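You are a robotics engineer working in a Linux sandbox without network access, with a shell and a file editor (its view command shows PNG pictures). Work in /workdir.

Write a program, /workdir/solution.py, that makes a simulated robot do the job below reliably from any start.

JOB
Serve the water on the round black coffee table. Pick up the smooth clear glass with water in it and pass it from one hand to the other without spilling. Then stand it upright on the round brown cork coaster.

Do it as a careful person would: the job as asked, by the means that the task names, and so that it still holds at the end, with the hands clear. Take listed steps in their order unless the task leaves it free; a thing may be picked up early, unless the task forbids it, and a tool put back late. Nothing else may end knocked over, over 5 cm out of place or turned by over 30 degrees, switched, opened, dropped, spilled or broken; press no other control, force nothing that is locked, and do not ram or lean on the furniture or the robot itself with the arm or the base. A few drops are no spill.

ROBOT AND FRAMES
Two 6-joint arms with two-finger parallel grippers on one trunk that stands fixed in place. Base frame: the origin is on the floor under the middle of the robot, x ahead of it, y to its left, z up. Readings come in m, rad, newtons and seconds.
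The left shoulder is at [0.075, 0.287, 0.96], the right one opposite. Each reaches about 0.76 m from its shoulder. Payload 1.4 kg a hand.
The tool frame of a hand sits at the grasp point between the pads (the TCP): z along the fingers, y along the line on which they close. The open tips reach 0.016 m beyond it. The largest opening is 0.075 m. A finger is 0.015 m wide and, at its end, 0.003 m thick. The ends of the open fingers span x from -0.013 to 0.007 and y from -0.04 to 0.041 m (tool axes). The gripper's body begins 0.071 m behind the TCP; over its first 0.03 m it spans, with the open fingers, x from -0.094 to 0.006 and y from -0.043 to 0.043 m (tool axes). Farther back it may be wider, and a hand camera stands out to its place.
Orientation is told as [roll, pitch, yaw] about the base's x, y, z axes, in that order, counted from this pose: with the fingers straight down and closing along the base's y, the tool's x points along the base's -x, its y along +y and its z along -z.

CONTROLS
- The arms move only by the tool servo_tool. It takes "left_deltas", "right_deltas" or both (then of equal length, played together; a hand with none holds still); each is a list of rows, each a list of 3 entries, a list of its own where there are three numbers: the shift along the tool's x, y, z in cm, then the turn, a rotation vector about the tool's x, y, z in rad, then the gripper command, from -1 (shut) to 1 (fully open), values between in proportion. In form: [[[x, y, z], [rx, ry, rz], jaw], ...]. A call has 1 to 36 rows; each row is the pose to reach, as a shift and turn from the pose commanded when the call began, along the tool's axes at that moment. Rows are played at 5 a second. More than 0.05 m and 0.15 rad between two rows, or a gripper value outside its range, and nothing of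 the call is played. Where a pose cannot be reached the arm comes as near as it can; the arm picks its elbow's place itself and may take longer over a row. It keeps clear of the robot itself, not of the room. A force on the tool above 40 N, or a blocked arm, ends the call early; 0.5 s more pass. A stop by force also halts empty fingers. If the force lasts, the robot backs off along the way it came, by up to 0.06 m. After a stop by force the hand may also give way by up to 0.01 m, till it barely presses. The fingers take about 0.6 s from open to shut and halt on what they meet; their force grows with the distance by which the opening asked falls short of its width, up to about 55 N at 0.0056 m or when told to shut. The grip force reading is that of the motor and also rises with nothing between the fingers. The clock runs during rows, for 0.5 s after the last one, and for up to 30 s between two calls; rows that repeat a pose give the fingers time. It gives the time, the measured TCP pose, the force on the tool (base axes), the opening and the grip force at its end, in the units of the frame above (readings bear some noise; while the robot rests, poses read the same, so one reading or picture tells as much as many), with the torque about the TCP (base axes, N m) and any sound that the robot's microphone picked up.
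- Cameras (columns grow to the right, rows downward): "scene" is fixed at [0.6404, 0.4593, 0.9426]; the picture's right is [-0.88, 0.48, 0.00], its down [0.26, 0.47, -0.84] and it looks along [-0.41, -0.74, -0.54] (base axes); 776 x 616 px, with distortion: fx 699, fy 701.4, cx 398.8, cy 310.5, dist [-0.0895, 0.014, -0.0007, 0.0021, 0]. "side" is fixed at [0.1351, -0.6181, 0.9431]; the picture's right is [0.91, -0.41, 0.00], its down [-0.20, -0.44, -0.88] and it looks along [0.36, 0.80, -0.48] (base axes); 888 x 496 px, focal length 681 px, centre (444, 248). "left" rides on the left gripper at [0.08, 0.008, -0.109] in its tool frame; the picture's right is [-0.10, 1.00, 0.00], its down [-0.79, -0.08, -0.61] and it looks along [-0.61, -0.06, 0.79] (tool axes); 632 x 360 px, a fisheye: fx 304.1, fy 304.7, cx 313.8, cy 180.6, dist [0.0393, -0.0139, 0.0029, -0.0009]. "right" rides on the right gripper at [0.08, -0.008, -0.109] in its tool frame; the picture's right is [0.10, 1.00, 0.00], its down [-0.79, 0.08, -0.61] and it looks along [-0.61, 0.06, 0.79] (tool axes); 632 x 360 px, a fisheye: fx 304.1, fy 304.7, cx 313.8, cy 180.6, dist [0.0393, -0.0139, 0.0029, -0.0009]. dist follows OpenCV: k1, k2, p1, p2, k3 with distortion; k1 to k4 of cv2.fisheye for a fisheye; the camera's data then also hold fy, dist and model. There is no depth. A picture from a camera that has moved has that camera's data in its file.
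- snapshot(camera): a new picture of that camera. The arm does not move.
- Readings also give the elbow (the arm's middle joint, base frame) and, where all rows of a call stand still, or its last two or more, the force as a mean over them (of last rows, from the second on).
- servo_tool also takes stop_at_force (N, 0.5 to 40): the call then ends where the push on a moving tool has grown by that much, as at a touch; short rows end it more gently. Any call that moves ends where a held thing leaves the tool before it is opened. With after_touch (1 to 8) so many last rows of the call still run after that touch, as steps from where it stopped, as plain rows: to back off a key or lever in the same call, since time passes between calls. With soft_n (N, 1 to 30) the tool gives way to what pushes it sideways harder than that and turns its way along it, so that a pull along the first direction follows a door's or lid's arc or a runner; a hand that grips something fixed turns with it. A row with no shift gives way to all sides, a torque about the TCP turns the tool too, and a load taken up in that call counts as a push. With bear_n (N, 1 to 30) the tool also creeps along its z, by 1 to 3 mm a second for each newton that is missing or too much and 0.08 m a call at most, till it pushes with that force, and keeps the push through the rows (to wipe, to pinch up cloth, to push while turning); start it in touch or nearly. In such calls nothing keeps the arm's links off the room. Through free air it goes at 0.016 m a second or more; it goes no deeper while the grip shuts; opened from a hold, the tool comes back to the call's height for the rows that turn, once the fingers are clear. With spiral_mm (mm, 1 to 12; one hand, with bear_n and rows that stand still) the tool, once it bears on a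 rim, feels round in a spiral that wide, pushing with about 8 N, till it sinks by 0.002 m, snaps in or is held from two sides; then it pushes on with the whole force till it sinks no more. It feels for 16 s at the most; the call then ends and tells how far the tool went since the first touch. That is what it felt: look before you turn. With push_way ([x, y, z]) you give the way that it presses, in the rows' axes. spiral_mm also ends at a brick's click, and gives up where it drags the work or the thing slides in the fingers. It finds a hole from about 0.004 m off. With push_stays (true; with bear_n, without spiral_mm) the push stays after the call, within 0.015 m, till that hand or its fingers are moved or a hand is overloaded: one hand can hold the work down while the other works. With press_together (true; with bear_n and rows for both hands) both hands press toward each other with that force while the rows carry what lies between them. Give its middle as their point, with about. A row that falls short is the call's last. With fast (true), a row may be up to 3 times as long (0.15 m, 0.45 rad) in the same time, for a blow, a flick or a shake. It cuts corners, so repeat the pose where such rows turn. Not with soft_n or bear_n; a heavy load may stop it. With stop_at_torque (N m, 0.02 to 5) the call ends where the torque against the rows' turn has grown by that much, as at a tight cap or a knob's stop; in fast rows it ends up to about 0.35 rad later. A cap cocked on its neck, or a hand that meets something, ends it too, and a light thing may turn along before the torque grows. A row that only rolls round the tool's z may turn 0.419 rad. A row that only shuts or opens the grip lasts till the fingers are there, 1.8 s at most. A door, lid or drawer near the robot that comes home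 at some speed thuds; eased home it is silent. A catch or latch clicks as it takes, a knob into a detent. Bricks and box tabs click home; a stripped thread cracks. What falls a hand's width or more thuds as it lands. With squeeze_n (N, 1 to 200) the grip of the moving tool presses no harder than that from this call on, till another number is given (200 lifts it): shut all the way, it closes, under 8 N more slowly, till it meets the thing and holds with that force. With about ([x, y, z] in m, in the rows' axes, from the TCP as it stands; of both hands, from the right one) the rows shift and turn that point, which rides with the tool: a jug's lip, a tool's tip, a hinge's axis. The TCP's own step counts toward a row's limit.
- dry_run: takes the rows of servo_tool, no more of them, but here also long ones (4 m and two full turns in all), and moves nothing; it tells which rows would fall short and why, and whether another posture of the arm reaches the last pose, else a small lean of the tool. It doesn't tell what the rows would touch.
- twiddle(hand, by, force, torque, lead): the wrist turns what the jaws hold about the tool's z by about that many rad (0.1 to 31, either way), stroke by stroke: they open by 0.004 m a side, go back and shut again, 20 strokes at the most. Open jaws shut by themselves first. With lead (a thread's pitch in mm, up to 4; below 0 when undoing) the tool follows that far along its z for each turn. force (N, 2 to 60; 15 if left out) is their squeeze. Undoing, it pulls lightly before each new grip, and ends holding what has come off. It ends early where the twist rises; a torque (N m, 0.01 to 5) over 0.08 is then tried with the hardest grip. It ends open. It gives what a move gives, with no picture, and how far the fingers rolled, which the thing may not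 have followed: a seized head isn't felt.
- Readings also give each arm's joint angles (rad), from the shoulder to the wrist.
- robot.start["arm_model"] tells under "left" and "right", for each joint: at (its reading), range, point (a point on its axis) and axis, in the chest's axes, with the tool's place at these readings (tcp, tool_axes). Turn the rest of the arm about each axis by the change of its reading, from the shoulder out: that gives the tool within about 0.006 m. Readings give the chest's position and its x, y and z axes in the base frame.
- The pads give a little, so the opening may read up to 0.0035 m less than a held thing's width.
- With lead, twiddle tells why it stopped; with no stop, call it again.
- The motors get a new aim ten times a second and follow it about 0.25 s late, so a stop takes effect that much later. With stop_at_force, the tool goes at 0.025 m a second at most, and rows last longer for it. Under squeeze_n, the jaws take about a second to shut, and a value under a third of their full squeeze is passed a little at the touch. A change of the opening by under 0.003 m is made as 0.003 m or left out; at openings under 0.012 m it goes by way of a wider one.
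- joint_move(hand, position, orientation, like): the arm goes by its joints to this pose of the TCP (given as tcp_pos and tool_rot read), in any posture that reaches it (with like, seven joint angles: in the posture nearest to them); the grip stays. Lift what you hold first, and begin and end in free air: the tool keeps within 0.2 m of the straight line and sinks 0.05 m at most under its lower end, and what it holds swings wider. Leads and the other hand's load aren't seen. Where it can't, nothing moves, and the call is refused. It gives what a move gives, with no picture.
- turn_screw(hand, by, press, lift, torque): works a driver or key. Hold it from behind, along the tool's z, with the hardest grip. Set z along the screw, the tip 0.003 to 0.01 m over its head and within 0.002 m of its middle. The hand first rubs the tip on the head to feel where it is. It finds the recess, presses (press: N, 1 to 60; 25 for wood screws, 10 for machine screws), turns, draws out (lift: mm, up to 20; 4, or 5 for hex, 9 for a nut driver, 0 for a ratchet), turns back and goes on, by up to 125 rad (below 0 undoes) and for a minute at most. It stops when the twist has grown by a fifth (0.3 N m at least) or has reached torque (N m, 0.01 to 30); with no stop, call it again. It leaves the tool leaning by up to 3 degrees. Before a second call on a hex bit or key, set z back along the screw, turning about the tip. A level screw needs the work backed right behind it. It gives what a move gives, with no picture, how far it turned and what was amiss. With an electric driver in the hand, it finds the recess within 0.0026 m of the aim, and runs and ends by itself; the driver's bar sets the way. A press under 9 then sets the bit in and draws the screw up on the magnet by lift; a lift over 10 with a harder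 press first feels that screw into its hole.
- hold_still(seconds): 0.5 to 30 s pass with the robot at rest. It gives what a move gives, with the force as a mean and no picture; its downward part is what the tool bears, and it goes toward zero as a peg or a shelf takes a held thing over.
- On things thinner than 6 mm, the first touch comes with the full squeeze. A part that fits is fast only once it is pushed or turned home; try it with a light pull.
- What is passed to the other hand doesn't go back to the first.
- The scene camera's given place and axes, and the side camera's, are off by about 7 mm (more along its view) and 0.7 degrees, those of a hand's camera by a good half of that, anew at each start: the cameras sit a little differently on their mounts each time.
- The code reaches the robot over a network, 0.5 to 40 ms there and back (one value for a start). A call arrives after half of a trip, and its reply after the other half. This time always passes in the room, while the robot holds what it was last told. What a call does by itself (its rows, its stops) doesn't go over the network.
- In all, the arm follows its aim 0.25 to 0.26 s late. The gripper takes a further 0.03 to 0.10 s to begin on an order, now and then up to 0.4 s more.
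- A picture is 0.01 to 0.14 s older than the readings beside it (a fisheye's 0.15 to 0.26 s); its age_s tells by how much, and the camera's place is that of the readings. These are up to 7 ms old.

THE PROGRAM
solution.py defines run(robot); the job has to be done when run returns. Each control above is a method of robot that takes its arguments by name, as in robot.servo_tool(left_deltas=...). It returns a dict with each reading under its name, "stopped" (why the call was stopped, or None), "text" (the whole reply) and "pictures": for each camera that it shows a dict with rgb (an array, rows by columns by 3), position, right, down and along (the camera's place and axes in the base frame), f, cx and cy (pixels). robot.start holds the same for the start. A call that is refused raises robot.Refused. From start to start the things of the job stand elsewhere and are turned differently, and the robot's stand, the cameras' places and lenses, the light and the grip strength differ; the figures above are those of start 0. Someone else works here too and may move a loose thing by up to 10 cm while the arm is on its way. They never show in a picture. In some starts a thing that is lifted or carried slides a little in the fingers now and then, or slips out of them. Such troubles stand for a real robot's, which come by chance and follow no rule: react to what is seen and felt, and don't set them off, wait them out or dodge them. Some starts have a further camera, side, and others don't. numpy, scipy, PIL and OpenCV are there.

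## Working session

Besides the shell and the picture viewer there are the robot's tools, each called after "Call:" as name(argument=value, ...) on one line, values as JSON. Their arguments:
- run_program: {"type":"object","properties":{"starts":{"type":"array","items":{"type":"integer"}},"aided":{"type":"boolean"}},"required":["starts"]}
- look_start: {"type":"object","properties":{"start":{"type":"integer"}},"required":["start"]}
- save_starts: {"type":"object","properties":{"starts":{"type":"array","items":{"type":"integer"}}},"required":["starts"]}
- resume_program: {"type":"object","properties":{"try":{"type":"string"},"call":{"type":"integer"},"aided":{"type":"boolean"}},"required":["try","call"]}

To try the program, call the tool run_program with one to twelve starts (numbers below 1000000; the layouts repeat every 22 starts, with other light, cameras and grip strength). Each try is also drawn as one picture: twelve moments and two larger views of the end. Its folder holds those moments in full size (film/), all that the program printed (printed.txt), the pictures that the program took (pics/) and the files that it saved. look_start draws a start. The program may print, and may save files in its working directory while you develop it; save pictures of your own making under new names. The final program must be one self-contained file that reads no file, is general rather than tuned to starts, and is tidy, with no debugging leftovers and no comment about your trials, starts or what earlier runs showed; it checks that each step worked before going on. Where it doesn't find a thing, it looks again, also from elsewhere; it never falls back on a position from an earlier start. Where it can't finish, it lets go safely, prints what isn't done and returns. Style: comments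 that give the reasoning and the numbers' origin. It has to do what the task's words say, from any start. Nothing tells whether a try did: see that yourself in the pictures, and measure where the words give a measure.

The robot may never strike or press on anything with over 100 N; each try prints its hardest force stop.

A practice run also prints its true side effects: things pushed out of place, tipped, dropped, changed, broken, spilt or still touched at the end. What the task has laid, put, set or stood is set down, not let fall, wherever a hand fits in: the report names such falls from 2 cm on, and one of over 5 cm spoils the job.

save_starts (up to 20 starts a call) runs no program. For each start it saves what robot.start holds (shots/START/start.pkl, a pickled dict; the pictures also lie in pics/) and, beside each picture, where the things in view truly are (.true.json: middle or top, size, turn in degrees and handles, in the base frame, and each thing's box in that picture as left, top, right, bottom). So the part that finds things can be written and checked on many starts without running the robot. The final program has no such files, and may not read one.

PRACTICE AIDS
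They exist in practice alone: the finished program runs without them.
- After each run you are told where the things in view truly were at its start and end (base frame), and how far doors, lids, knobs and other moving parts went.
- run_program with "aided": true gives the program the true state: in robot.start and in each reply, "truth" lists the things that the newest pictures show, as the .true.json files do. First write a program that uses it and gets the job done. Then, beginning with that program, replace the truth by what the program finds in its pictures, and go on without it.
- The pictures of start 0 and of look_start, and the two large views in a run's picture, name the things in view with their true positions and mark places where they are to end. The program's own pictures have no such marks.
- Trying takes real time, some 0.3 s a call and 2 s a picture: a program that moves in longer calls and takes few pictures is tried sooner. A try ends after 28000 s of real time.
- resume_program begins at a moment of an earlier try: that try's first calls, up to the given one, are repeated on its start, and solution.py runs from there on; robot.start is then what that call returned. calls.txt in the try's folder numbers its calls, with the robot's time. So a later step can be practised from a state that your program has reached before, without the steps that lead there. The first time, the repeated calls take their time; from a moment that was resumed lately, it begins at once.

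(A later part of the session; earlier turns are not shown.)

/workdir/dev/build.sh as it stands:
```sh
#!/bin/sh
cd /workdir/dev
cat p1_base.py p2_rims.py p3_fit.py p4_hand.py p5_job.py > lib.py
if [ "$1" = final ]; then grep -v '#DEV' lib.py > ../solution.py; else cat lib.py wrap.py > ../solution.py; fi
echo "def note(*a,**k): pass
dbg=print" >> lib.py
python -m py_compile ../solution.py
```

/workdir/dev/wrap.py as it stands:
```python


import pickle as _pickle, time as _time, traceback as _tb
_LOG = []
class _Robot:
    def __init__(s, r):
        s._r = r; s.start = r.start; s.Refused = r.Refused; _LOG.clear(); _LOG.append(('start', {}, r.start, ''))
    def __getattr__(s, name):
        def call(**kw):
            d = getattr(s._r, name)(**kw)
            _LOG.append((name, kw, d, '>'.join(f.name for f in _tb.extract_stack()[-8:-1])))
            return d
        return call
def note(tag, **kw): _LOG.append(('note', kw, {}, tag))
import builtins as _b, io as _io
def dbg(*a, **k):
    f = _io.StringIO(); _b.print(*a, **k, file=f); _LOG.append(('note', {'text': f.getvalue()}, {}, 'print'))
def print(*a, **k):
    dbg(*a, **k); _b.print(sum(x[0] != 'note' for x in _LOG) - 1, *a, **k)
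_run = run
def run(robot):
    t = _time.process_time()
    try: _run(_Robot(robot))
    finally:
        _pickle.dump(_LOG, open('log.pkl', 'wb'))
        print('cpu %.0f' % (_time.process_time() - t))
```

```bash
cd /workdir/dev; ./build.sh; for a in "028_start14 104 126" "028_start217 168 186" "028_start218 102 126" "028_start3 106 128" "028_start3 165 195" "028_start6 100 126"; do echo == $a; python an5.py $a | cut -c1-190 | grep -v '## coaster'; done
```

```text
== 028_start14 104 126
104 111.6 serve>carry>watch>look |l [   2  -35  -37] ln 24.4 rl  0.1 w  5.9 e [  -3   -1   -2] t 5 gap 20 
      ## watch left [0.  1.1 2.7] [5.8 1.2 0.1] 0.71 gap 23
109 114.2 _on>serve>set_jaw>send |l [  -4  -35  -60] ln 26.1 rl -0.0 w 34.0 e [   6   -1    4] t 8 gap 3 
110 116.0 >go_on>serve>move>send |l [ -11  -35  -76] ln 27.3 rl -0.1 w 34.0 e [  14   -1   10] t 8 gap 3 
111 117.5 _on>serve>set_jaw>send |l [  -9  -35  -76] ln 26.9 rl -0.1 w  2.3 e [  12   -1   10] t 8 gap 3 
112 118.5 go_on>serve>watch>look |l [  -9  -35  -76] ln 26.9 rl -0.1 w  2.3 e [  12   -1   10] t 8 gap 3 
      ## watch left [ -5.   -1.4 -36.7] [ 3.1 -8.5 -0.2] 0.65 gap 6
      ## Setback: the glass has slid in the left hand.
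117 119.8 e><module>>let_go>look |l [  -9  -35  -76] ln 26.9 rl -0.1 w  2.3 e [  12   -1   10] t 8 gap 3 
      ## watch left [ -4.9  -1.4 -36.9] [ 3.1 -8.5 -0.2] 0.64 gap 6
122 123.2 _go>set_down>move>send |l [ -12  -29  -86] ln 36.4 rl  2.8 w  0.0 e [  17   -1   13] t 8 gap 3 stopped in row 12 (left hand): the held thing left the tool; the commanded pose is no
      ## Setback: stopped in row 12 (left hand): the held thing left the tool; the commanded pose is now the measured one.
123 127.3 t_go>release>move>send |l [ -11  -29 -133] ln 36.1 rl  2.8 w  0.0 e [  -1    0   -3] t 8 gap 3 
124 129.0 t_go>release>move>send t 8 gap 3 
== 028_start217 168 186
      ## watch left [1.  1.1 2.4] [5.7 0.5 0. ] 0.63 gap 25
170 188.5 _on>serve>set_jaw>send |l [  -7  -40  -61] ln 26.1 rl -0.8 w 34.0 e [   7   -5    6] t 3 gap 5 
171 190.2 >go_on>serve>move>send |l [ -15  -38  -75] ln 27.2 rl -1.2 w 34.0 e [  14   -7   11] t 3 gap 5 
172 191.7 _on>serve>set_jaw>send |l [   1  -34  -77] ln 28.4 rl -1.4 w  2.2 e [  20   -8   15] t 3 gap 7 
173 192.7 go_on>serve>watch>look |l [   0  -34  -78] ln 28.4 rl -1.4 w  2.2 e [  20   -8   16] t 3 gap 7 
      ## watch left [  4.   -1.8 -34.8] [3.2 0.3 0. ] 0.42 gap 15
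      ## Setback: the glass has slid in the left hand.
178 194.0 e><module>>let_go>look |l [   0  -34  -78] ln 28.4 rl -1.4 w  2.2 e [  20   -8   16] t 3 gap 7 
      ## watch left [  3.6  -1.5 -33.1] [3.2 2.8 0.1] 0.4 gap 17
183 196.6 _go>set_down>move>send |l [  -6  -32  -86] ln 25.8 rl  0.5 w  0.0 e [  -3    4   -1] t 11 gap 4 stopped in row 9 (left hand): the held thing left the tool; the commanded pose is no
      ## Setback: stopped in row 9 (left hand): the held thing left the tool; the commanded pose is now the measured one.
184 200.7 t_go>release>move>send |l [  -5  -33 -130] ln 25.5 rl  0.6 w  0.0 e [  -1    1   -6] t 11 gap 4 
185 202.4 t_go>release>move>send t 11 gap 4 
== 028_start218 102 126
      ## watch left [1.8 1.  1.4] [5.7 1.  0.1] 0.6 gap 29
103 108.4 _on>serve>set_jaw>send |l [   6  -36  -61] ln 25.4 rl -0.7 w 33.6 e [   4   -0    5] t 10 gap 4 
104 110.1 >go_on>serve>move>send |l [  -1  -35  -75] ln 27.0 rl -0.8 w 33.6 e [  12   -1   10] t 10 gap 4 
105 111.6 _on>serve>set_jaw>send |l [   1  -35  -75] ln 27.1 rl -0.9 w  2.1 e [  13   -1   12] t 1 gap 6 
106 112.6 go_on>serve>watch>look |l [   0  -35  -76] ln 27.1 rl -0.9 w  2.1 e [  13   -1   12] t 1 gap 6 
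      ## watch left [ -1.9  -1.  -37.7] [3.1 0.7 0. ] 0.5 gap 8
      ## Setback: the glass has slid in the left hand.
111 113.9 e><module>>let_go>look |l [   0  -35  -76] ln 27.1 rl -0.9 w  2.1 e [  13   -1   12] t 1 gap 6 
      ## watch left [ -1.9  -1.  -37.8] [3.1 0.9 0. ] 0.49 gap 8
116 116.7 _go>set_down>move>send |l [  -2  -26  -77] ln 24.6 rl  2.8 w  2.1 e [   3    2    7] t 4 gap 6 
117 118.2 down>shift_weight>send |l [  -2  -27  -78] ln 24.4 rl  3.2 w  2.1 e [   3    2    6] t 4 gap 5 
      ## sunk [3.2 0.7 5.9]
118 119.2 >set_down>release>send |l [  -2  -27  -77] ln 24.7 rl  3.2 w  2.1 e [   0    0   -0] t 4 gap 5 
119 120.7 n>release>set_jaw>send |l [  -7  -33  -80] ln 24.8 rl  3.1 w 34.2 e [   2    1    1] t 9 gap 4 
120 125.0 down>release>move>send |l [   1  -30 -127] ln 23.8 rl  3.1 w 34.2 e [  -3   -0   -5] t 9 gap 4 
121 126.5 down>release>move>send t 9 gap 4 
== 028_start3 106 128
      ## watch left [ 1.7  0.1 -7.6] [6.1 0.1 0. ] 0.7 gap 17
109 114.7 _on>serve>set_jaw>send |l [   1  -44  -57] ln 25.8 rl -0.5 w 34.2 e [  -0   -2    0] t 5 gap 6 
110 116.4 >go_on>serve>move>send |l [  -3  -45  -77] ln 27.8 rl -0.8 w 34.2 e [  13   -3    9] t 13 gap 5 
111 117.9 _on>serve>set_jaw>send |l [  -3  -38  -74] ln 27.5 rl -0.5 w  2.7 e [  11   -2    9] t 9 gap 7 
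112 118.9 go_on>serve>watch>look |l [  -3  -38  -74] ln 27.5 rl -0.5 w  2.7 e [  11   -2    9] t 9 gap 7 
      ## watch left [  4.   -2.  -37.3] [ 3.1 -8.5 -0.2] 0.46 gap 9
      ## Setback: the glass has slid in the left hand.
117 120.2 e><module>>let_go>look |l [  -3  -38  -74] ln 27.4 rl -0.5 w  2.5 e [  11   -2    9] t 9 gap 7 
      ## watch left [  4.4  -2.  -38. ] [ 3.1 -8.5 -0.2] 0.45 gap 8
122 123.4 _go>set_down>move>send |l [   2  -31  -77] ln 35.2 rl  2.5 w  2.7 e [   7   -1    7] t 5 gap 6 
123 124.9 down>shift_weight>send |l [   3  -31  -75] ln 35.1 rl  2.9 w  2.7 e [   5   -2    6] t 5 gap 6 
      ## sunk [ 3.7 -3.9  5.7]
124 125.8 >set_down>release>send |l [   3  -31  -76] ln 35.2 rl  2.9 w  2.7 e [   0   -0    0] t 5 gap 6 
125 127.4 n>release>set_jaw>send |l [  10  -34  -78] ln 35.3 rl  2.9 w 33.6 e [   1   -0    0] t 13 gap 4 
126 131.7 down>release>move>send |l [  19  -36 -129] ln 33.8 rl  3.2 w 33.6 e [  -2    1   -3] t 13 gap 4 
127 133.2 down>release>move>send t 13 gap 4 
== 028_start3 165 195
      ## standing [ 0.3 -0.6  6.5] [ 8.7 -8.8] 0.42
166 170.0 _rim>pick_up>move>send |l [ -10  -30  -80] ln 24.8 rl  0.3 w 33.5 e [  -2    1   -1] t 13 gap 4 
167 170.9 im>pick_up>settle>send |l [ -12  -28  -80] ln 25.1 rl -0.2 w 33.5 e [   1   -1   -1] t 13 gap 4 
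168 171.9 im>pick_up>settle>send |l [ -10  -28  -79] ln 24.8 rl  0.0 w 33.5 e [  -1   -1   -2] t 13 gap 4 
169 175.8 _on>close_on>move>send |l [ -11  -29  -34] ln 25.2 rl  0.4 w 33.5 e [  -1   -0    1] t 13 gap 4 
170 177.3 >close_on>set_jaw>send |l [ -10  -32  -32] ln 24.8 rl  0.6 w  9.0 e [  -1    0    1] t 11 gap 6 
171 178.8 k_up>shift_weight>send |l [ -10  -32  -32] ln 25.1 rl  0.6 w  9.0 e [   2    1    1] t 11 gap 6 
172 180.6 _rim>pick_up>move>send |l [ -10  -35  -53] ln 25.6 rl  0.3 w  5.2 e [   3    1    2] t 10 gap 11 
173 181.5 im>pick_up>settle>send |l [  -9  -36  -52] ln 24.6 rl -0.1 w  5.2 e [  -5    0   -2] t 11 gap 8 
174 182.4 im>pick_up>settle>send |l [  -9  -34  -51] ln 24.5 rl -0.0 w  5.2 e [  -3   -1   -1] t 11 gap 10 
175 183.4 rim>pick_up>watch>look |l [  -9  -34  -52] ln 24.5 rl  0.0 w  5.2 e [  -2   -1   -0] t 11 gap 10 
      ## watch left [  1.   -0.5 -13. ] [ 3.1 -8.5 -0.2] 0.62 gap 14
      ## Setback: the glass has slid in the left hand.
180 184.8 e><module>>let_go>look |l [  -9  -35  -52] ln 24.5 rl  0.0 w  5.2 e [  -2   -1   -0] t 11 gap 10 
      ## watch left [  1.   -0.5 -13. ] [ 3.1 -8.5 -0.2] 0.62 gap 14
185 188.1 _go>set_down>move>send |l [  -2  -32  -55] ln 33.1 rl  3.1 w  5.2 e [  -1   -0   -3] t 2 gap 11 
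186 192.3 _go>set_down>move>send |l [  -2  -34  -55] ln 33.1 rl  3.2 w  5.2 e [  -0   -2   -2] t 2 gap 12 
187 193.4 _go>set_down>move>send |l [  -2  -34  -54] ln 33.1 rl  3.2 w  5.2 e [  -0   -2   -2] t 2 gap 13 
188 194.3 o>set_down>settle>send |l [  -1  -34  -55] ln 33.4 rl  3.0 w  5.2 e [  -0    1   -2] t 2 gap 13 
189 195.2 o>set_down>settle>send |l [  -0  -33  -55] ln 33.8 rl  3.0 w  5.2 e [  -0    0    0] t 2 gap 15 
190 197.0 _go>set_down>move>send |l [   0  -33  -54] ln 34.0 rl  3.1 w  5.2 e [   2    0    3] t 1 gap 7 
191 198.5 down>shift_weight>send |l [   1  -32  -53] ln 33.8 rl  3.0 w  5.2 e [   1   -1    2] t 1 gap 6 
      ## sunk [ 0.4 -1.1  1.8]
192 199.4 >set_down>release>send |l [   0  -32  -54] ln 33.9 rl  3.0 w  5.2 e [   1    0    1] t 1 gap 6 
193 200.9 n>release>set_jaw>send |l [  -1  -32  -54] ln 33.9 rl  3.0 w 34.2 e [   1    0    1] t 0 gap 6 
194 205.5 down>release>move>send |l [   1  -33 -108] ln 33.8 rl  3.1 w 34.2 e [  -1    1   -3] t 0 gap 6 
195 207.0 down>release>move>send t 0 gap 6 
== 028_start6 100 126
100 102.7 on>pass_over>move>send |r [   1   -3  -22] ln 69.8 rl  0.4 w 72.8 e [  -1    2   -1] |l [   6  -33  -97] ln 24.9 rl -0.4 w 33.8 e [  -1    0   -3] t 1 gap 36 
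101 104.1 >close_on>set_jaw>send |r [  -4   -0  -60] ln 71.9 rl -0.7 w 75.0 e [   5   -0    7] t 1 gap 6 
102 105.6 >close_on>set_jaw>send |r [  -4   -2  -60] ln 72.1 rl -0.7 w 70.2 e [   5    0    8] t 2 gap 7 
103 110.1 _on>close_on>move>send |r [  -4   -2  -60] ln 72.1 rl -0.7 w 70.2 e [   5    0    8] |l [   7  -32  -68] ln 25.0 rl -0.2 w 33.8 e [  -1   -1   -1] t 2 gap 7 
104 111.7 >close_on>set_jaw>send |r [  -4   -2  -59] ln 71.9 rl -0.5 w 70.2 e [   4   -0    7] |l [   6  -34  -68] ln 25.0 rl -0.1 w  4.3 e [  -0    1   -1] t 2 gap 7 
105 112.7 n>pass_over>watch>look |r [  -4   -2  -59] ln 71.9 rl -0.5 w 70.2 e [   4   -0    7] |l [   6  -34  -68] ln 25.0 rl -0.1 w  4.3 e [  -0    1   -1] t 2 gap 7 
      ## watch left [  4.5  -1.2 -35.7] [3.2 6.4 0.2] 0.39 gap 3
      ## Setback: the glass has slid in the left hand.
110 113.9    let_go>release>send |r [  -3   -3  -59] ln 71.9 rl -0.6 w 70.2 e [   4   -0    7] |l [   6  -34  -68] ln 25.0 rl -0.0 w  4.3 e [   0    0    0] t 2 gap 7 
111 115.4 o>release>set_jaw>send |r [  -3   -3  -59] ln 71.9 rl -0.6 w 70.2 e [   4   -0    7] |l [   6  -33  -68] ln 25.0 rl  0.1 w 34.2 e [  -0   -0    0] t 2 gap 7 
112 120.2 t_go>release>move>send |r [  -3   -3  -59] ln 71.9 rl -0.6 w 70.2 e [   4   -0    7] |l [   8  -32 -126] ln 24.8 rl  0.0 w 34.2 e [  -1   -0   -3] t 2 gap 7 
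113 121.7 t_go>release>move>send |r [  -3   -3  -59] ln 71.9 rl -0.6 w 70.2 e [   4   -0    7] t 2 gap 7 
114 122.7 e><module>>let_go>look |r [  -3   -3  -59] ln 71.9 rl -0.6 w 70.2 e [   4   -0    7] t 2 gap 7 
      ## watch right [ -8.2  -0.3 -37.9] [-0.7 -1.   0. ] 0.29 gap 9
119 125.6 _go>set_down>move>send |r [  -5   -3  -60] ln 72.0 rl -1.1 w 70.2 e [   2    0    4] t 1 gap 7 
120 127.1 down>shift_weight>send |r [  -5   -4  -59] ln 71.7 rl -0.8 w 70.2 e [   2    1    2] t 1 gap 6 
      ## sunk [-0.4  2.6  2.4]
121 128.0 >set_down>release>send |r [  -4   -3  -59] ln 71.7 rl -0.7 w 70.2 e [  -0    0   -0] t 1 gap 6 
122 129.6 n>release>set_jaw>send |r [  -4   -3  -59] ln 71.7 rl -0.7 w 75.0 e [  -1    1   -0] t 0 gap 6 
123 133.5 down>release>move>send |r [  44   -2  -53] ln 70.6 rl -0.2 w 75.0 e [  -2    2   -4] t 0 gap 6 
124 136.0 down>release>move>send t 0 gap 6 
```

```bash
cd /workdir/dev && cat build.sh && wc -l p*_*.py
```

```text
#!/bin/sh
cd /workdir/dev
cat p1_base.py p2_rims.py p3_fit.py p4_hand.py p5_job.py > lib.py
if [ "$1" = final ]; then grep -v '#DEV' lib.py > ../solution.py; else cat lib.py wrap.py > ../solution.py; fi
echo "def note(*a,**k): pass
dbg=print" >> lib.py
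python -m py_compile ../solution.py
  351 p1_base.py
  111 p2_rims.py
   82 p3_fit.py
  275 p4_hand.py
  426 p5_job.py
 1245 total
```

```bash
cd /workdir/dev && cat p1_base.py p2_rims.py
```

```text
"""Serve a glass of water: pick it up, pass it to the other hand, stand it on the coaster.

The glass is 73 mm wide and the jaws open 75 mm, while cameras and joint readings are off by several millimetres
and degrees. So the program first looks at the table from four poses and works these errors out. Then:

1. One hand grips the glass from the side and carries it low over the table to a place near the coaster.
2. The other hand pinches the far wall from above, the only part that the first hand leaves free.
3. The first hand backs out; the second stands the glass on the coaster and withdraws.
4. Both hands look at the result.

The glass is measured in the pictures after every step. Whatever goes wrong raises a Setback: the glass is put
down, the table is looked over anew, and the job goes on from what is found.

Lengths are in m and angles in rad, in the base frame, unless a comment says otherwise.
"""

import itertools
from collections import namedtuple
from dataclasses import dataclass, replace

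import cv2
import numpy as np
from scipy.spatial.transform import Rotation

# Measured sizes of the things. Where they stand is always found in the pictures.
TABLE_TOP, TABLE_RADIUS = 0.425, 0.2525
COASTER_TOP, COASTER_RADIUS = TABLE_TOP + 0.006, 0.05
GLASS_HEIGHT, GLASS_RADIUS, FOOT_RADIUS = 0.118, 0.037, 0.029
RIM_RADIUS = 0.0347  # to the middle of the wall, where the rim shows as a thin line

SIDES = ("left", "right")
MIRROR = {"left": 1, "right": -1}
JOINTS = [0, 1, 3, 4, 5, 6]  # of an arm's seven readings, the third has no motor
UP = np.array([0.0, 0.0, 1.0])
FINGERS_DOWN = np.diag([-1.0, 1.0, -1.0])  # the tool's axes at zero roll, pitch and yaw


# ---------------------------------------------------------------------------------------------------- geometry

def unit(vectors):
    return vectors / (np.linalg.norm(vectors, axis=-1, keepdims=True) + 1e-12)


def turn(rotation_vector):
    return Rotation.from_rotvec(rotation_vector).as_matrix()


def rotvec(matrix):
    return Rotation.from_matrix(matrix).as_rotvec()


def wrapped(angle):
    return (angle + np.pi) % (2 * np.pi) - np.pi


def level(heading):
    """The level unit vector with this heading."""
    return np.stack([np.cos(heading), np.sin(heading), 0.0 * heading], -1)


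def bearing(vector):
    return np.arctan2(vector[1], vector[0])


def span(one, other):
    """Distance as seen from above."""
    return np.linalg.norm((one - other)[..., :2], axis=-1)


def at_height(point, z):
    return np.array([point[0], point[1], z])


def tool_axes(heading, lean):
    """Axes of a tool whose fingers lean from straight down toward the heading, and close along a level line."""
    return turn(heading * UP) @ turn([0.0, -lean, 0.0]) @ FINGERS_DOWN


def read_pose(reading, side):
    axes = Rotation.from_euler("xyz", reading[f"{side}_tool_rot"]).as_matrix() @ FINGERS_DOWN
    return np.array(reading[f"{side}_tcp_pos"]), axes


def read_joints(reading, side):
    return np.array(reading[f"{side}_joint angles"])[JOINTS]


class Linkage:
    """The kinematics of an arm whose joints truly stand `offsets` beyond their readings."""

    def __init__(self, start, side, offsets):
        model = start["arm_model"][side]
        chest = np.array(start["chest position"])
        self.offsets = offsets
        self.home = np.array(model["at"])[JOINTS]
        self.axes = unit(np.array(model["axis"])[JOINTS])
        self.points = np.array(model["point"])[JOINTS] + chest
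        self.tcp = np.array(model["tcp"]) + chest
        self.tool = read_pose(start, side)[1]
        # Commands stay just inside the joints' ranges. Plans leave room for corrections on top of that: most at
        # the wrist's side bend, where a small shift of the tool takes a large turn, and at the elbow. That stays
        # bent by 20 degrees, because a stretched arm drifts by centimetres without its readings showing it.
        self.ends = np.array(model["range"])[JOINTS].T + [[0.02], [-0.02]]
        self.low = self.ends[0] + [0.02, 0.02, 0.55, 0.06, 0.2, 0.02]
        self.high = self.ends[1] - [0.02, 0.02, 0.02, 0.02, 0.2, 0.02]

    def chain(self, angles):
        """TCP, tool axes, and each joint's axis and place, for one or many sets of joint angles."""
        rotation, shift, axes, points = np.eye(3) + 0 * angles[..., :1, None], 0.0, [], []
        for axis, point, angle in zip(self.axes, self.points, np.moveaxis(angles - self.home, -1, 0)):
            axes.append(rotation @ axis)
            points.append(rotation @ point + shift)
            rotation = rotation @ turn(angle[..., None] * axis)
            shift = points[-1] - rotation @ point
        return rotation @ self.tcp + shift, rotation @ self.tool, np.array(axes), np.array(points)

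    def forward(self, joints):
        """True TCP, tool axes and Jacobian (shift of the TCP, then turn) at these readings."""
        tcp, tool, axes, points = self.chain(joints + self.offsets)
        return tcp, tool, np.moveaxis(np.concatenate([np.cross(axes, tcp - points), axes], -1), 0, -1)

    def inverse(self, tcp, tool, near):
        """Readings that come nearest to these true poses, and their room to the joints' ends (< 0: out of reach)."""
        joints = np.broadcast_to(near, np.shape(tcp)[:-1] + (6,))
        weight = np.repeat([1.0, 0.1], 3)[:, None]  # a turn counts by how far it moves a point 0.1 m off
        for _ in range(25):
            here, here_tool, jacobian = self.forward(joints)
            error = weight * np.concatenate([tcp - here, rotvec(tool @ here_tool.mT)], -1)[..., None]
            if np.abs(error).max() < 1e-5:
                break
            jacobian = weight * jacobian
            for _ in range(2):  # damped least squares; the second time without the joints that press on an end
                step = np.linalg.solve(jacobian.mT @ jacobian + 1e-4 * np.eye(6), jacobian.mT @ error)[..., 0]
                free = np.where(step < 0, joints > self.low, joints < self.high)
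                jacobian = jacobian * free[..., None, :]
            step /= np.maximum(1.0, np.abs(step).max(-1, keepdims=True) / 0.4)
            joints = np.clip(joints + step, self.low, self.high)
        room = np.minimum(joints - self.low, self.high - joints).min(-1)
        return joints, room - 10 * np.linalg.norm(error, axis=(-1, -2))


# ----------------------------------------------------------------------------------------------------- cameras

class Camera:
    """Where a camera truly is. `error` holds its shift and turn on the mount, then its arm's joint offsets."""

    def __init__(self, start, name):
        data = start["pictures"][name]
        self.name = name
        self.position = np.array(data["position"], float)
        self.axes = Rotation.from_matrix(np.array([data["right"], data["down"], data["along"]]).T).as_matrix()
        # `spread` is the size of the errors by the robot's description: about 7 mm and 0.7 degrees for a fixed
        # camera, half of that on a hand, and a few degrees in the arm.
        if name in SIDES:
            self.error, self.spread = np.zeros(12), np.repeat([0.004, 0.006, 0.04], [3, 3, 6])
            self.linkage = Linkage(start, name, self.error[6:])
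            tcp, tool = read_pose(start, name)
            self.position, self.axes = tool.T @ (self.position - tcp), tool.T @ self.axes
        else:
            self.error, self.spread = np.zeros(6), np.repeat([0.008, 0.012], 3)
            self.linkage = None


class View:
    """One picture. `play` is the little by which the joints stood off their constant offsets just then."""

    def __init__(self, camera, data, reading):
        self.camera, self.data = camera, data
        self.rgb = data["rgb"].astype(np.float32)
        self.play = np.zeros(6)
        if camera.linkage:
            self.joints = read_joints(reading, camera.name)
            self.opening = reading[f"{camera.name}_gripper_width"]
        self.update()

    def update(self):
        """Work out the pose, and how it shifts and turns with each of the camera's errors."""
        camera = self.camera
        self.position, self.axes = camera.position + camera.error[:3], turn(camera.error[3:6]) @ camera.axes
        self.jacobian = np.eye(6)
        if camera.linkage:
            self.tcp, self.tool, arm = camera.linkage.forward(self.joints + self.play)
            self.position, self.axes = self.tcp + self.tool @ self.position, self.tool @ self.axes
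            self.tcp_jacobian = arm[:3].copy()
            arm[:3] += np.cross(arm[3:].T, self.position - self.tcp).T
            self.jacobian = np.c_[np.kron(np.eye(2), self.tool), arm]

    def project(self, points):
        """Pixels of points, by OpenCV's lens models. Angles are capped, so that far-off points stay outside."""
        data = self.data
        x, y, z = np.moveaxis((points - self.position) @ self.axes, -1, 0)
        k = data.get("dist", np.zeros(5))
        if data.get("model") == "fisheye":
            across = np.hypot(x, y) + 1e-12
            angle = np.minimum(np.arctan2(across, z), 1.6)
            scale = angle * np.polyval([*k[::-1], 1.0], angle ** 2) / across
            x, y = x * scale, y * scale
        else:
            z = np.maximum(z, 0.7 * np.hypot(x, y) + 1e-6)
            x, y = x / z, y / z
            r2 = x * x + y * y
            scale = np.polyval([k[4], k[1], k[0], 1.0], r2)
            x, y = (x * scale + 2 * k[2] * x * y + k[3] * (r2 + 2 * x * x),
                    y * scale + 2 * k[3] * x * y + k[2] * (r2 + 2 * y * y))
        return np.stack([data["f"] * x + data["cx"], data.get("fy", data["f"]) * y + data["cy"]], -1)

    def inside(self, pixels):
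        return ((pixels > 1) & (pixels < np.array(self.rgb.shape[1::-1]) - 2)).all(-1)


def sample(image, pixels):
    pixels = pixels.astype(np.float32)
    return cv2.remap(image, pixels[..., 0], pixels[..., 1], cv2.INTER_LINEAR, borderMode=cv2.BORDER_REPLICATE)


def blurred(image, sigma):
    return cv2.GaussianBlur(image, (0, 0), sigma)


# ------------------------------------------------------------------------------------------------- calibration

# The straight edges of a shut finger as its hand's camera sees them: from, to, outward. Measured in mm, tool axes.
FINGER_EDGES = np.array([[(6.2, 20.9, -45.0), (5.7, 7.7, -12.3), (0, 1, 0)],
                         [(5.7, 7.7, -12.3), (5.3, 3.0, 15.8), (0, 1, 0)],
                         [(-7.6, 0.4, 16.2), (-39.6, 1.5, -22.8), (0, -1, 0)]]) / 1000


def pixel_normals(view, points, along, outward):
    """Pixels of points on an edge that runs `along`, and the picture's directions across it, toward `outward`."""
    pixels = view.project(points)
    tangent = unit(view.project(points + 1e-4 * along) - pixels)
    normals = tangent[..., ::-1] * [1, -1]
    sign = np.sign(np.sum((view.project(points + 1e-4 * outward) - pixels) * normals, -1, keepdims=True))
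    return pixels, normals * sign


def finger_outline(opening):
    """Points on both fingers' edges, with the directions along and outward (tool axes)."""
    share = np.linspace(0.1, 0.9, 10)[:, None, None]
    first, last, outward = np.moveaxis(FINGER_EDGES, 1, 0)
    one = np.array(np.broadcast_arrays(first + share * (last - first) + [0, opening / 2, 0],
                                       unit(last - first), unit(outward))).reshape(3, -1, 3)
    return np.concatenate([one, one * [1, -1, 1]], axis=1)


def finger_edges(views):
    """Outline points of the fingers, the pixels at which they show in one hand's pictures, and the normals there."""
    view = views[0]
    # In the mean picture the background fades, and the dark fingers stay sharp.
    image = blurred(np.log(np.mean([each.rgb[..., 0] for each in views], 0) + 8), 0.7)
    local, along, outward = finger_outline(view.opening)
    points = view.tcp + local @ view.tool.T
    normals = pixel_normals(view, points, along @ view.tool.T, outward @ view.tool.T)[1]
    # First the outline as a whole, for camera shifts of up to four times their spread; then each point by itself.
    shifts = np.array(list(itertools.product(np.arange(-0.015, 0.0151, 0.001), repeat=3))) - view.camera.error[:3]
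    pixels = view.project(points - (shifts @ view.tool.T)[:, None])
    step = sample(image, pixels + 1.5 * normals) - sample(image, pixels - 1.5 * normals)
    pixels = pixels[np.tanh(step / 0.3).mean(1).argmax()]
    offsets = np.arange(-3, 3.01, 0.1)
    line = pixels[:, None] + offsets[:, None] * normals[:, None]
    image = np.exp(image)
    step = sample(image, line + normals[:, None]) - sample(image, line - normals[:, None])
    good = step.max(1) > 8  # grey levels: more than grain
    return local[good], (pixels + offsets[step.argmax(1), None] * normals)[good], normals[good]


def disc_edges(view, centre, radius, is_cork, reach):
    """The same for the edge of a level disc, sought within `reach` px; the points are counted from its centre.

    Both discs have an edge from dark to a warm, light colour: the black table against the wooden floor around it,
    and the cork against the table.
    """
    out = level(np.linspace(0, 2 * np.pi, 40 if is_cork else 120, endpoint=False))
    points = centre + radius * out
    # Toward the camera a disc's side wall shows. The cork's fades half way down; the table's hides the edge.
    facing = np.sum((view.position - points) * out, 1) > 0
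    if is_cork:
        points[facing, 2] -= (COASTER_TOP - TABLE_TOP) / 2
    pixels, normals = pixel_normals(view, points, np.cross(UP, out), -out if is_cork else out)
    offsets = np.arange(-reach - 4, reach + 4.01, 0.2)
    line = pixels[:, None] + offsets[:, None] * normals[:, None]
    colour = sample(view.rgb, line)
    red = colour[..., 0]
    dark, light = red[:, :-40], colour[:, 40:]  # 4 px before and behind each place
    fits = ((dark < 0.5 * light[..., 0]) & (light[..., 0] > 1.25 * light[..., 2]) & (light[..., 0] > 60)
            & view.inside(line[:, :-40]) & view.inside(line[:, 40:]))
    step = (red[:, 25:-15] - red[:, 15:-25]) * fits  # from 1 px before to 1 px behind
    offsets = offsets[20:-20]
    best = (step * (1 - 0.5 * (offsets / reach) ** 2 * (reach > 4))).argmax(1)  # a wide search prefers near edges
    good = (step.max(1) > 20) & (is_cork | ~facing)
    return points[good] - centre, (pixels + offsets[best, None] * normals)[good], normals[good]


def edge_rows(view, points, seen, normals):
    """How far (px) the seen edges lie from the points; and their slopes by the points' shift and the camera's pose."""
    pixels = view.project(points)
    slope = np.sum((view.project(points + 1e-5 * np.eye(3)[:, None]) - pixels) * normals, -1).T / 1e-5
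    return np.sum((seen - pixels) * normals, 1), slope, np.c_[-slope, np.cross(slope, points - view.position)]


def improve(unknowns, terms):
    """One least-squares step on the unknown arrays, in place. A term is (miss, weight, (unknown, slope), ...)."""
    ends = np.cumsum([len(unknown) for unknown in unknowns])
    columns = {id(unknown): slice(end - len(unknown), end) for unknown, end in zip(unknowns, ends)}
    rows, misses = [], []
    for miss, weight, *slopes in terms:
        row = np.zeros((len(miss), ends[-1]))
        for unknown, slope in slopes:
            row[:, columns[id(unknown)]] = slope
        rows.append((row.T * weight).T)
        misses.append(miss * weight)
    step = np.linalg.lstsq(np.concatenate(rows), np.concatenate(misses), rcond=None)[0]
    for unknown in unknowns:
        unknown += step[columns[id(unknown)]]


def calibrate(views, discs, reaches):
    """Adjust, in place, the cameras' errors and the discs' centres till all pictures agree with each other.

    The discs (centre, radius, is_cork) tie the cameras to each other and to the table; the fingers tie each hand's
    camera to its TCP. The edges are sought anew for each of the shrinking `reaches` (px).
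    """
    cameras = list(dict.fromkeys(view.camera for view in views))
    unknowns = [camera.error for camera in cameras] + [view.play for view in views] + [disc[0] for disc in discs]
    own_views = [[view for view in views if view.camera is camera] for camera in cameras if camera.linkage]
    fingers = [(own[0], *finger_edges(own)) for own in own_views]
    for reach in reaches:
        edges = [(view, disc[0], *disc_edges(view, *disc, reach)) for view in views for disc in discs]
        for tolerance in (reach, reach / 2, reach / 4):  # edges that miss by more than this count for little
            # What is known beforehand: the errors' sizes, a play of about 0.1 degree, and the discs' heights.
            terms = [(-camera.error, 1 / camera.spread, (camera.error, np.eye(len(camera.error))))
                     for camera in cameras]
            terms += [(-view.play, 1 / 0.002, (view.play, np.eye(6))) for view in views]
            terms += [(np.zeros(1), 1e6, (disc[0], UP)) for disc in discs]
            for view, centre, offsets, seen, normals in edges:
                miss, slope, twist = edge_rows(view, centre + offsets, seen, normals)
                slopes = [(centre, slope), (view.camera.error, twist @ view.jacobian)]
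                if view.camera.linkage:
                    slopes.append((view.play, twist @ view.jacobian[:, 6:]))
                terms.append((miss, 1 / max(1.0, tolerance) / (1 + (miss / tolerance) ** 2), *slopes))
            for view, local, seen, normals in fingers:
                error = view.camera.error
                miss, _, twist = edge_rows(view, view.tcp + local @ view.tool.T, seen, normals)
                by_mount = twist @ view.jacobian * np.repeat([1, 0], 6)
                terms.append((miss, 1 / (1 + (miss / tolerance) ** 2), (error, by_mount)))
                # Whatever the joints' offsets are, together they move the TCP by some millimetres only.
                by_joints = np.c_[np.zeros((3, 6)), view.tcp_jacobian]
                terms.append((-by_joints @ error, 1 / 0.005, (error, by_joints)))
            improve(unknowns, terms)
            for view in views:
                view.update()


# ---------------------------------------------------------------------------------------------- finding things
# Each picture is redrawn as a map of a level plane. Only what truly lies in that plane falls on the same cells
# from every camera, so circles of a known radius and height stand out once the pictures' votes are added up.

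Vessel = namedtuple("Vessel", "top radius votes")  # an upright cylinder: the middle of its rim, and how sure it is

# Measured rims: height over the table, radius, and the least votes (a flawless ring in every picture gets 1;
# clutter gets about 0.1). Height and radius together tell the smooth clear glass from the others.
RIMS = [(0.1185, RIM_RADIUS, 0.16),  # the clear glass on the table
        (0.1245, RIM_RADIUS, 0.16),  # the clear glass on the coaster
        (0.122, 0.0445, 0.14),       # the ribbed, tinted glasses, whose rims are the faintest
        (0.078, 0.0315, 0.25)]       # the paper cups


def plane_grid(centre, half, cell):
    steps = np.arange(-half, half + cell / 2, cell)
    return centre + np.stack([*np.meshgrid(steps, steps), np.zeros((len(steps),) * 2)], -1)


def peak(grid, votes):
    index = np.unravel_index(votes.argmax(), votes.shape)
    return grid[index].copy(), votes[index]


def ring_kernel(radius, width):
    """Weights on a ring (sizes in cells), and the angle of each cell about its middle."""
    steps = np.arange(-int(radius + 3 * width), int(radius + 3 * width) + 1)
    x, y = np.meshgrid(steps, steps)
    ring = np.exp(-0.5 * ((np.hypot(x, y) - radius) / width) ** 2)
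    return (ring / ring.sum()).astype(np.float32), np.arctan2(y, x).astype(np.float32)


def gather(image, kernel):
    return cv2.filter2D(image, -1, kernel, borderType=cv2.BORDER_CONSTANT)


def pooled(ballots):
    """The mean votes of the pictures that have a place in view. One or two alone cannot tell a circle's height."""
    votes, seen = np.sum(ballots, 0)
    return votes / np.maximum(seen, 0.6 * len(ballots))


def ridge_field(image, floor):
    """Per pixel, the direction across a thin light line as (cos, sin) of the doubled angle; fades under `floor`."""
    down, right = np.gradient(image)
    (down_down, down_right), right_right = np.gradient(down), np.gradient(right, axis=1)
    field = np.dstack([down_down - right_right, -2 * down_right]) * (down_down + right_right < 0)[..., None]
    return field / (np.linalg.norm(field, axis=-1, keepdims=True) + floor)


def disc_votes(view, grid, radius, blur):
    """For each cell: how much warmer (red over blue) a disc round it is than outside, and how much is in view."""
    cell = grid[0, 1, 0] - grid[0, 0, 0]
    pixels = view.project(grid)
    seen = view.inside(pixels).astype(np.float32)
    warmth = np.clip(blurred(view.rgb[..., 0] - view.rgb[..., 2], 1.0), 15, 55) / 40  # table below, cork above
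    image = blurred(sample(warmth, pixels), blur / cell)
    down, right = np.gradient(image) * seen * np.float32(np.sqrt(2 * np.pi) * blur / cell)
    ring, angle = ring_kernel(radius / cell, 0.7)
    return -gather(right, ring * np.cos(angle)) - gather(down, ring * np.sin(angle)), gather(seen, ring)


def find_table(views):
    """The middle of the table top, anywhere in front of the robot. The blur allows for the cameras' errors."""
    grid = plane_grid(np.array([0.55, 0.0, TABLE_TOP]), 0.7, 0.008)
    return peak(grid, -np.mean([disc_votes(view, grid, TABLE_RADIUS, 0.016)[0] for view in views], 0))[0]


def find_coaster(views, table, blur=0.004):
    """The middle of the coaster's top, and its votes."""
    grid = plane_grid(at_height(table, COASTER_TOP), TABLE_RADIUS + 0.02, 0.003)
    votes = pooled([disc_votes(view, grid, COASTER_RADIUS, blur) for view in views])
    return peak(grid, votes * (span(grid, table) < TABLE_RADIUS - 0.02))


def rim_votes(view, grid, radius):
    """For each cell: how much of a thin light ring shows round it, and how much of that ring is in view."""
    cell = grid[0, 1, 0] - grid[0, 0, 0]
    pixels = view.project(grid)
    # Green and blue leave the warm floor and the cork dark; the logarithm takes out the exposure.
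    image = blurred(np.log(view.rgb[..., 1] + view.rgb[..., 2] + 20), 0.7)
    seen = view.inside(pixels).astype(np.float32)
    field = ridge_field(blurred(sample(image, pixels), 0.7), 0.015) * seen[..., None]
    ring, angle = ring_kernel(radius / cell, 0.6)
    votes = gather(field[..., 0], ring * np.cos(2 * angle)) + gather(field[..., 1], ring * np.sin(2 * angle))
    return votes, gather(seen, ring)


def find_vessels(views, table):
    """All glasses and cups that stand on the table, the surest first."""
    rims = []
    for height, radius, least in RIMS:
        grid = plane_grid(table + height * UP, TABLE_RADIUS + 0.02, 0.0015)
        votes = pooled([rim_votes(view, grid, radius) for view in views])
        for _ in range(3):
            rim = Vessel(peak(grid, votes)[0], radius, votes.max())
            votes[span(grid, rim.top) < 0.05] = 0
            if rim.votes > least and span(rim.top, table) < TABLE_RADIUS:
                rims.append(rim)
    return distinct(sorted(rims, key=lambda rim: -rim.votes))


def distinct(vessels):
    """No two vessels can stand less than a cup's width apart: of such, keep the first."""
    kept = []
    for vessel in vessels:
        if all(span(vessel.top, other.top) > 0.06 for other in kept):
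            kept.append(vessel)
    return kept
```

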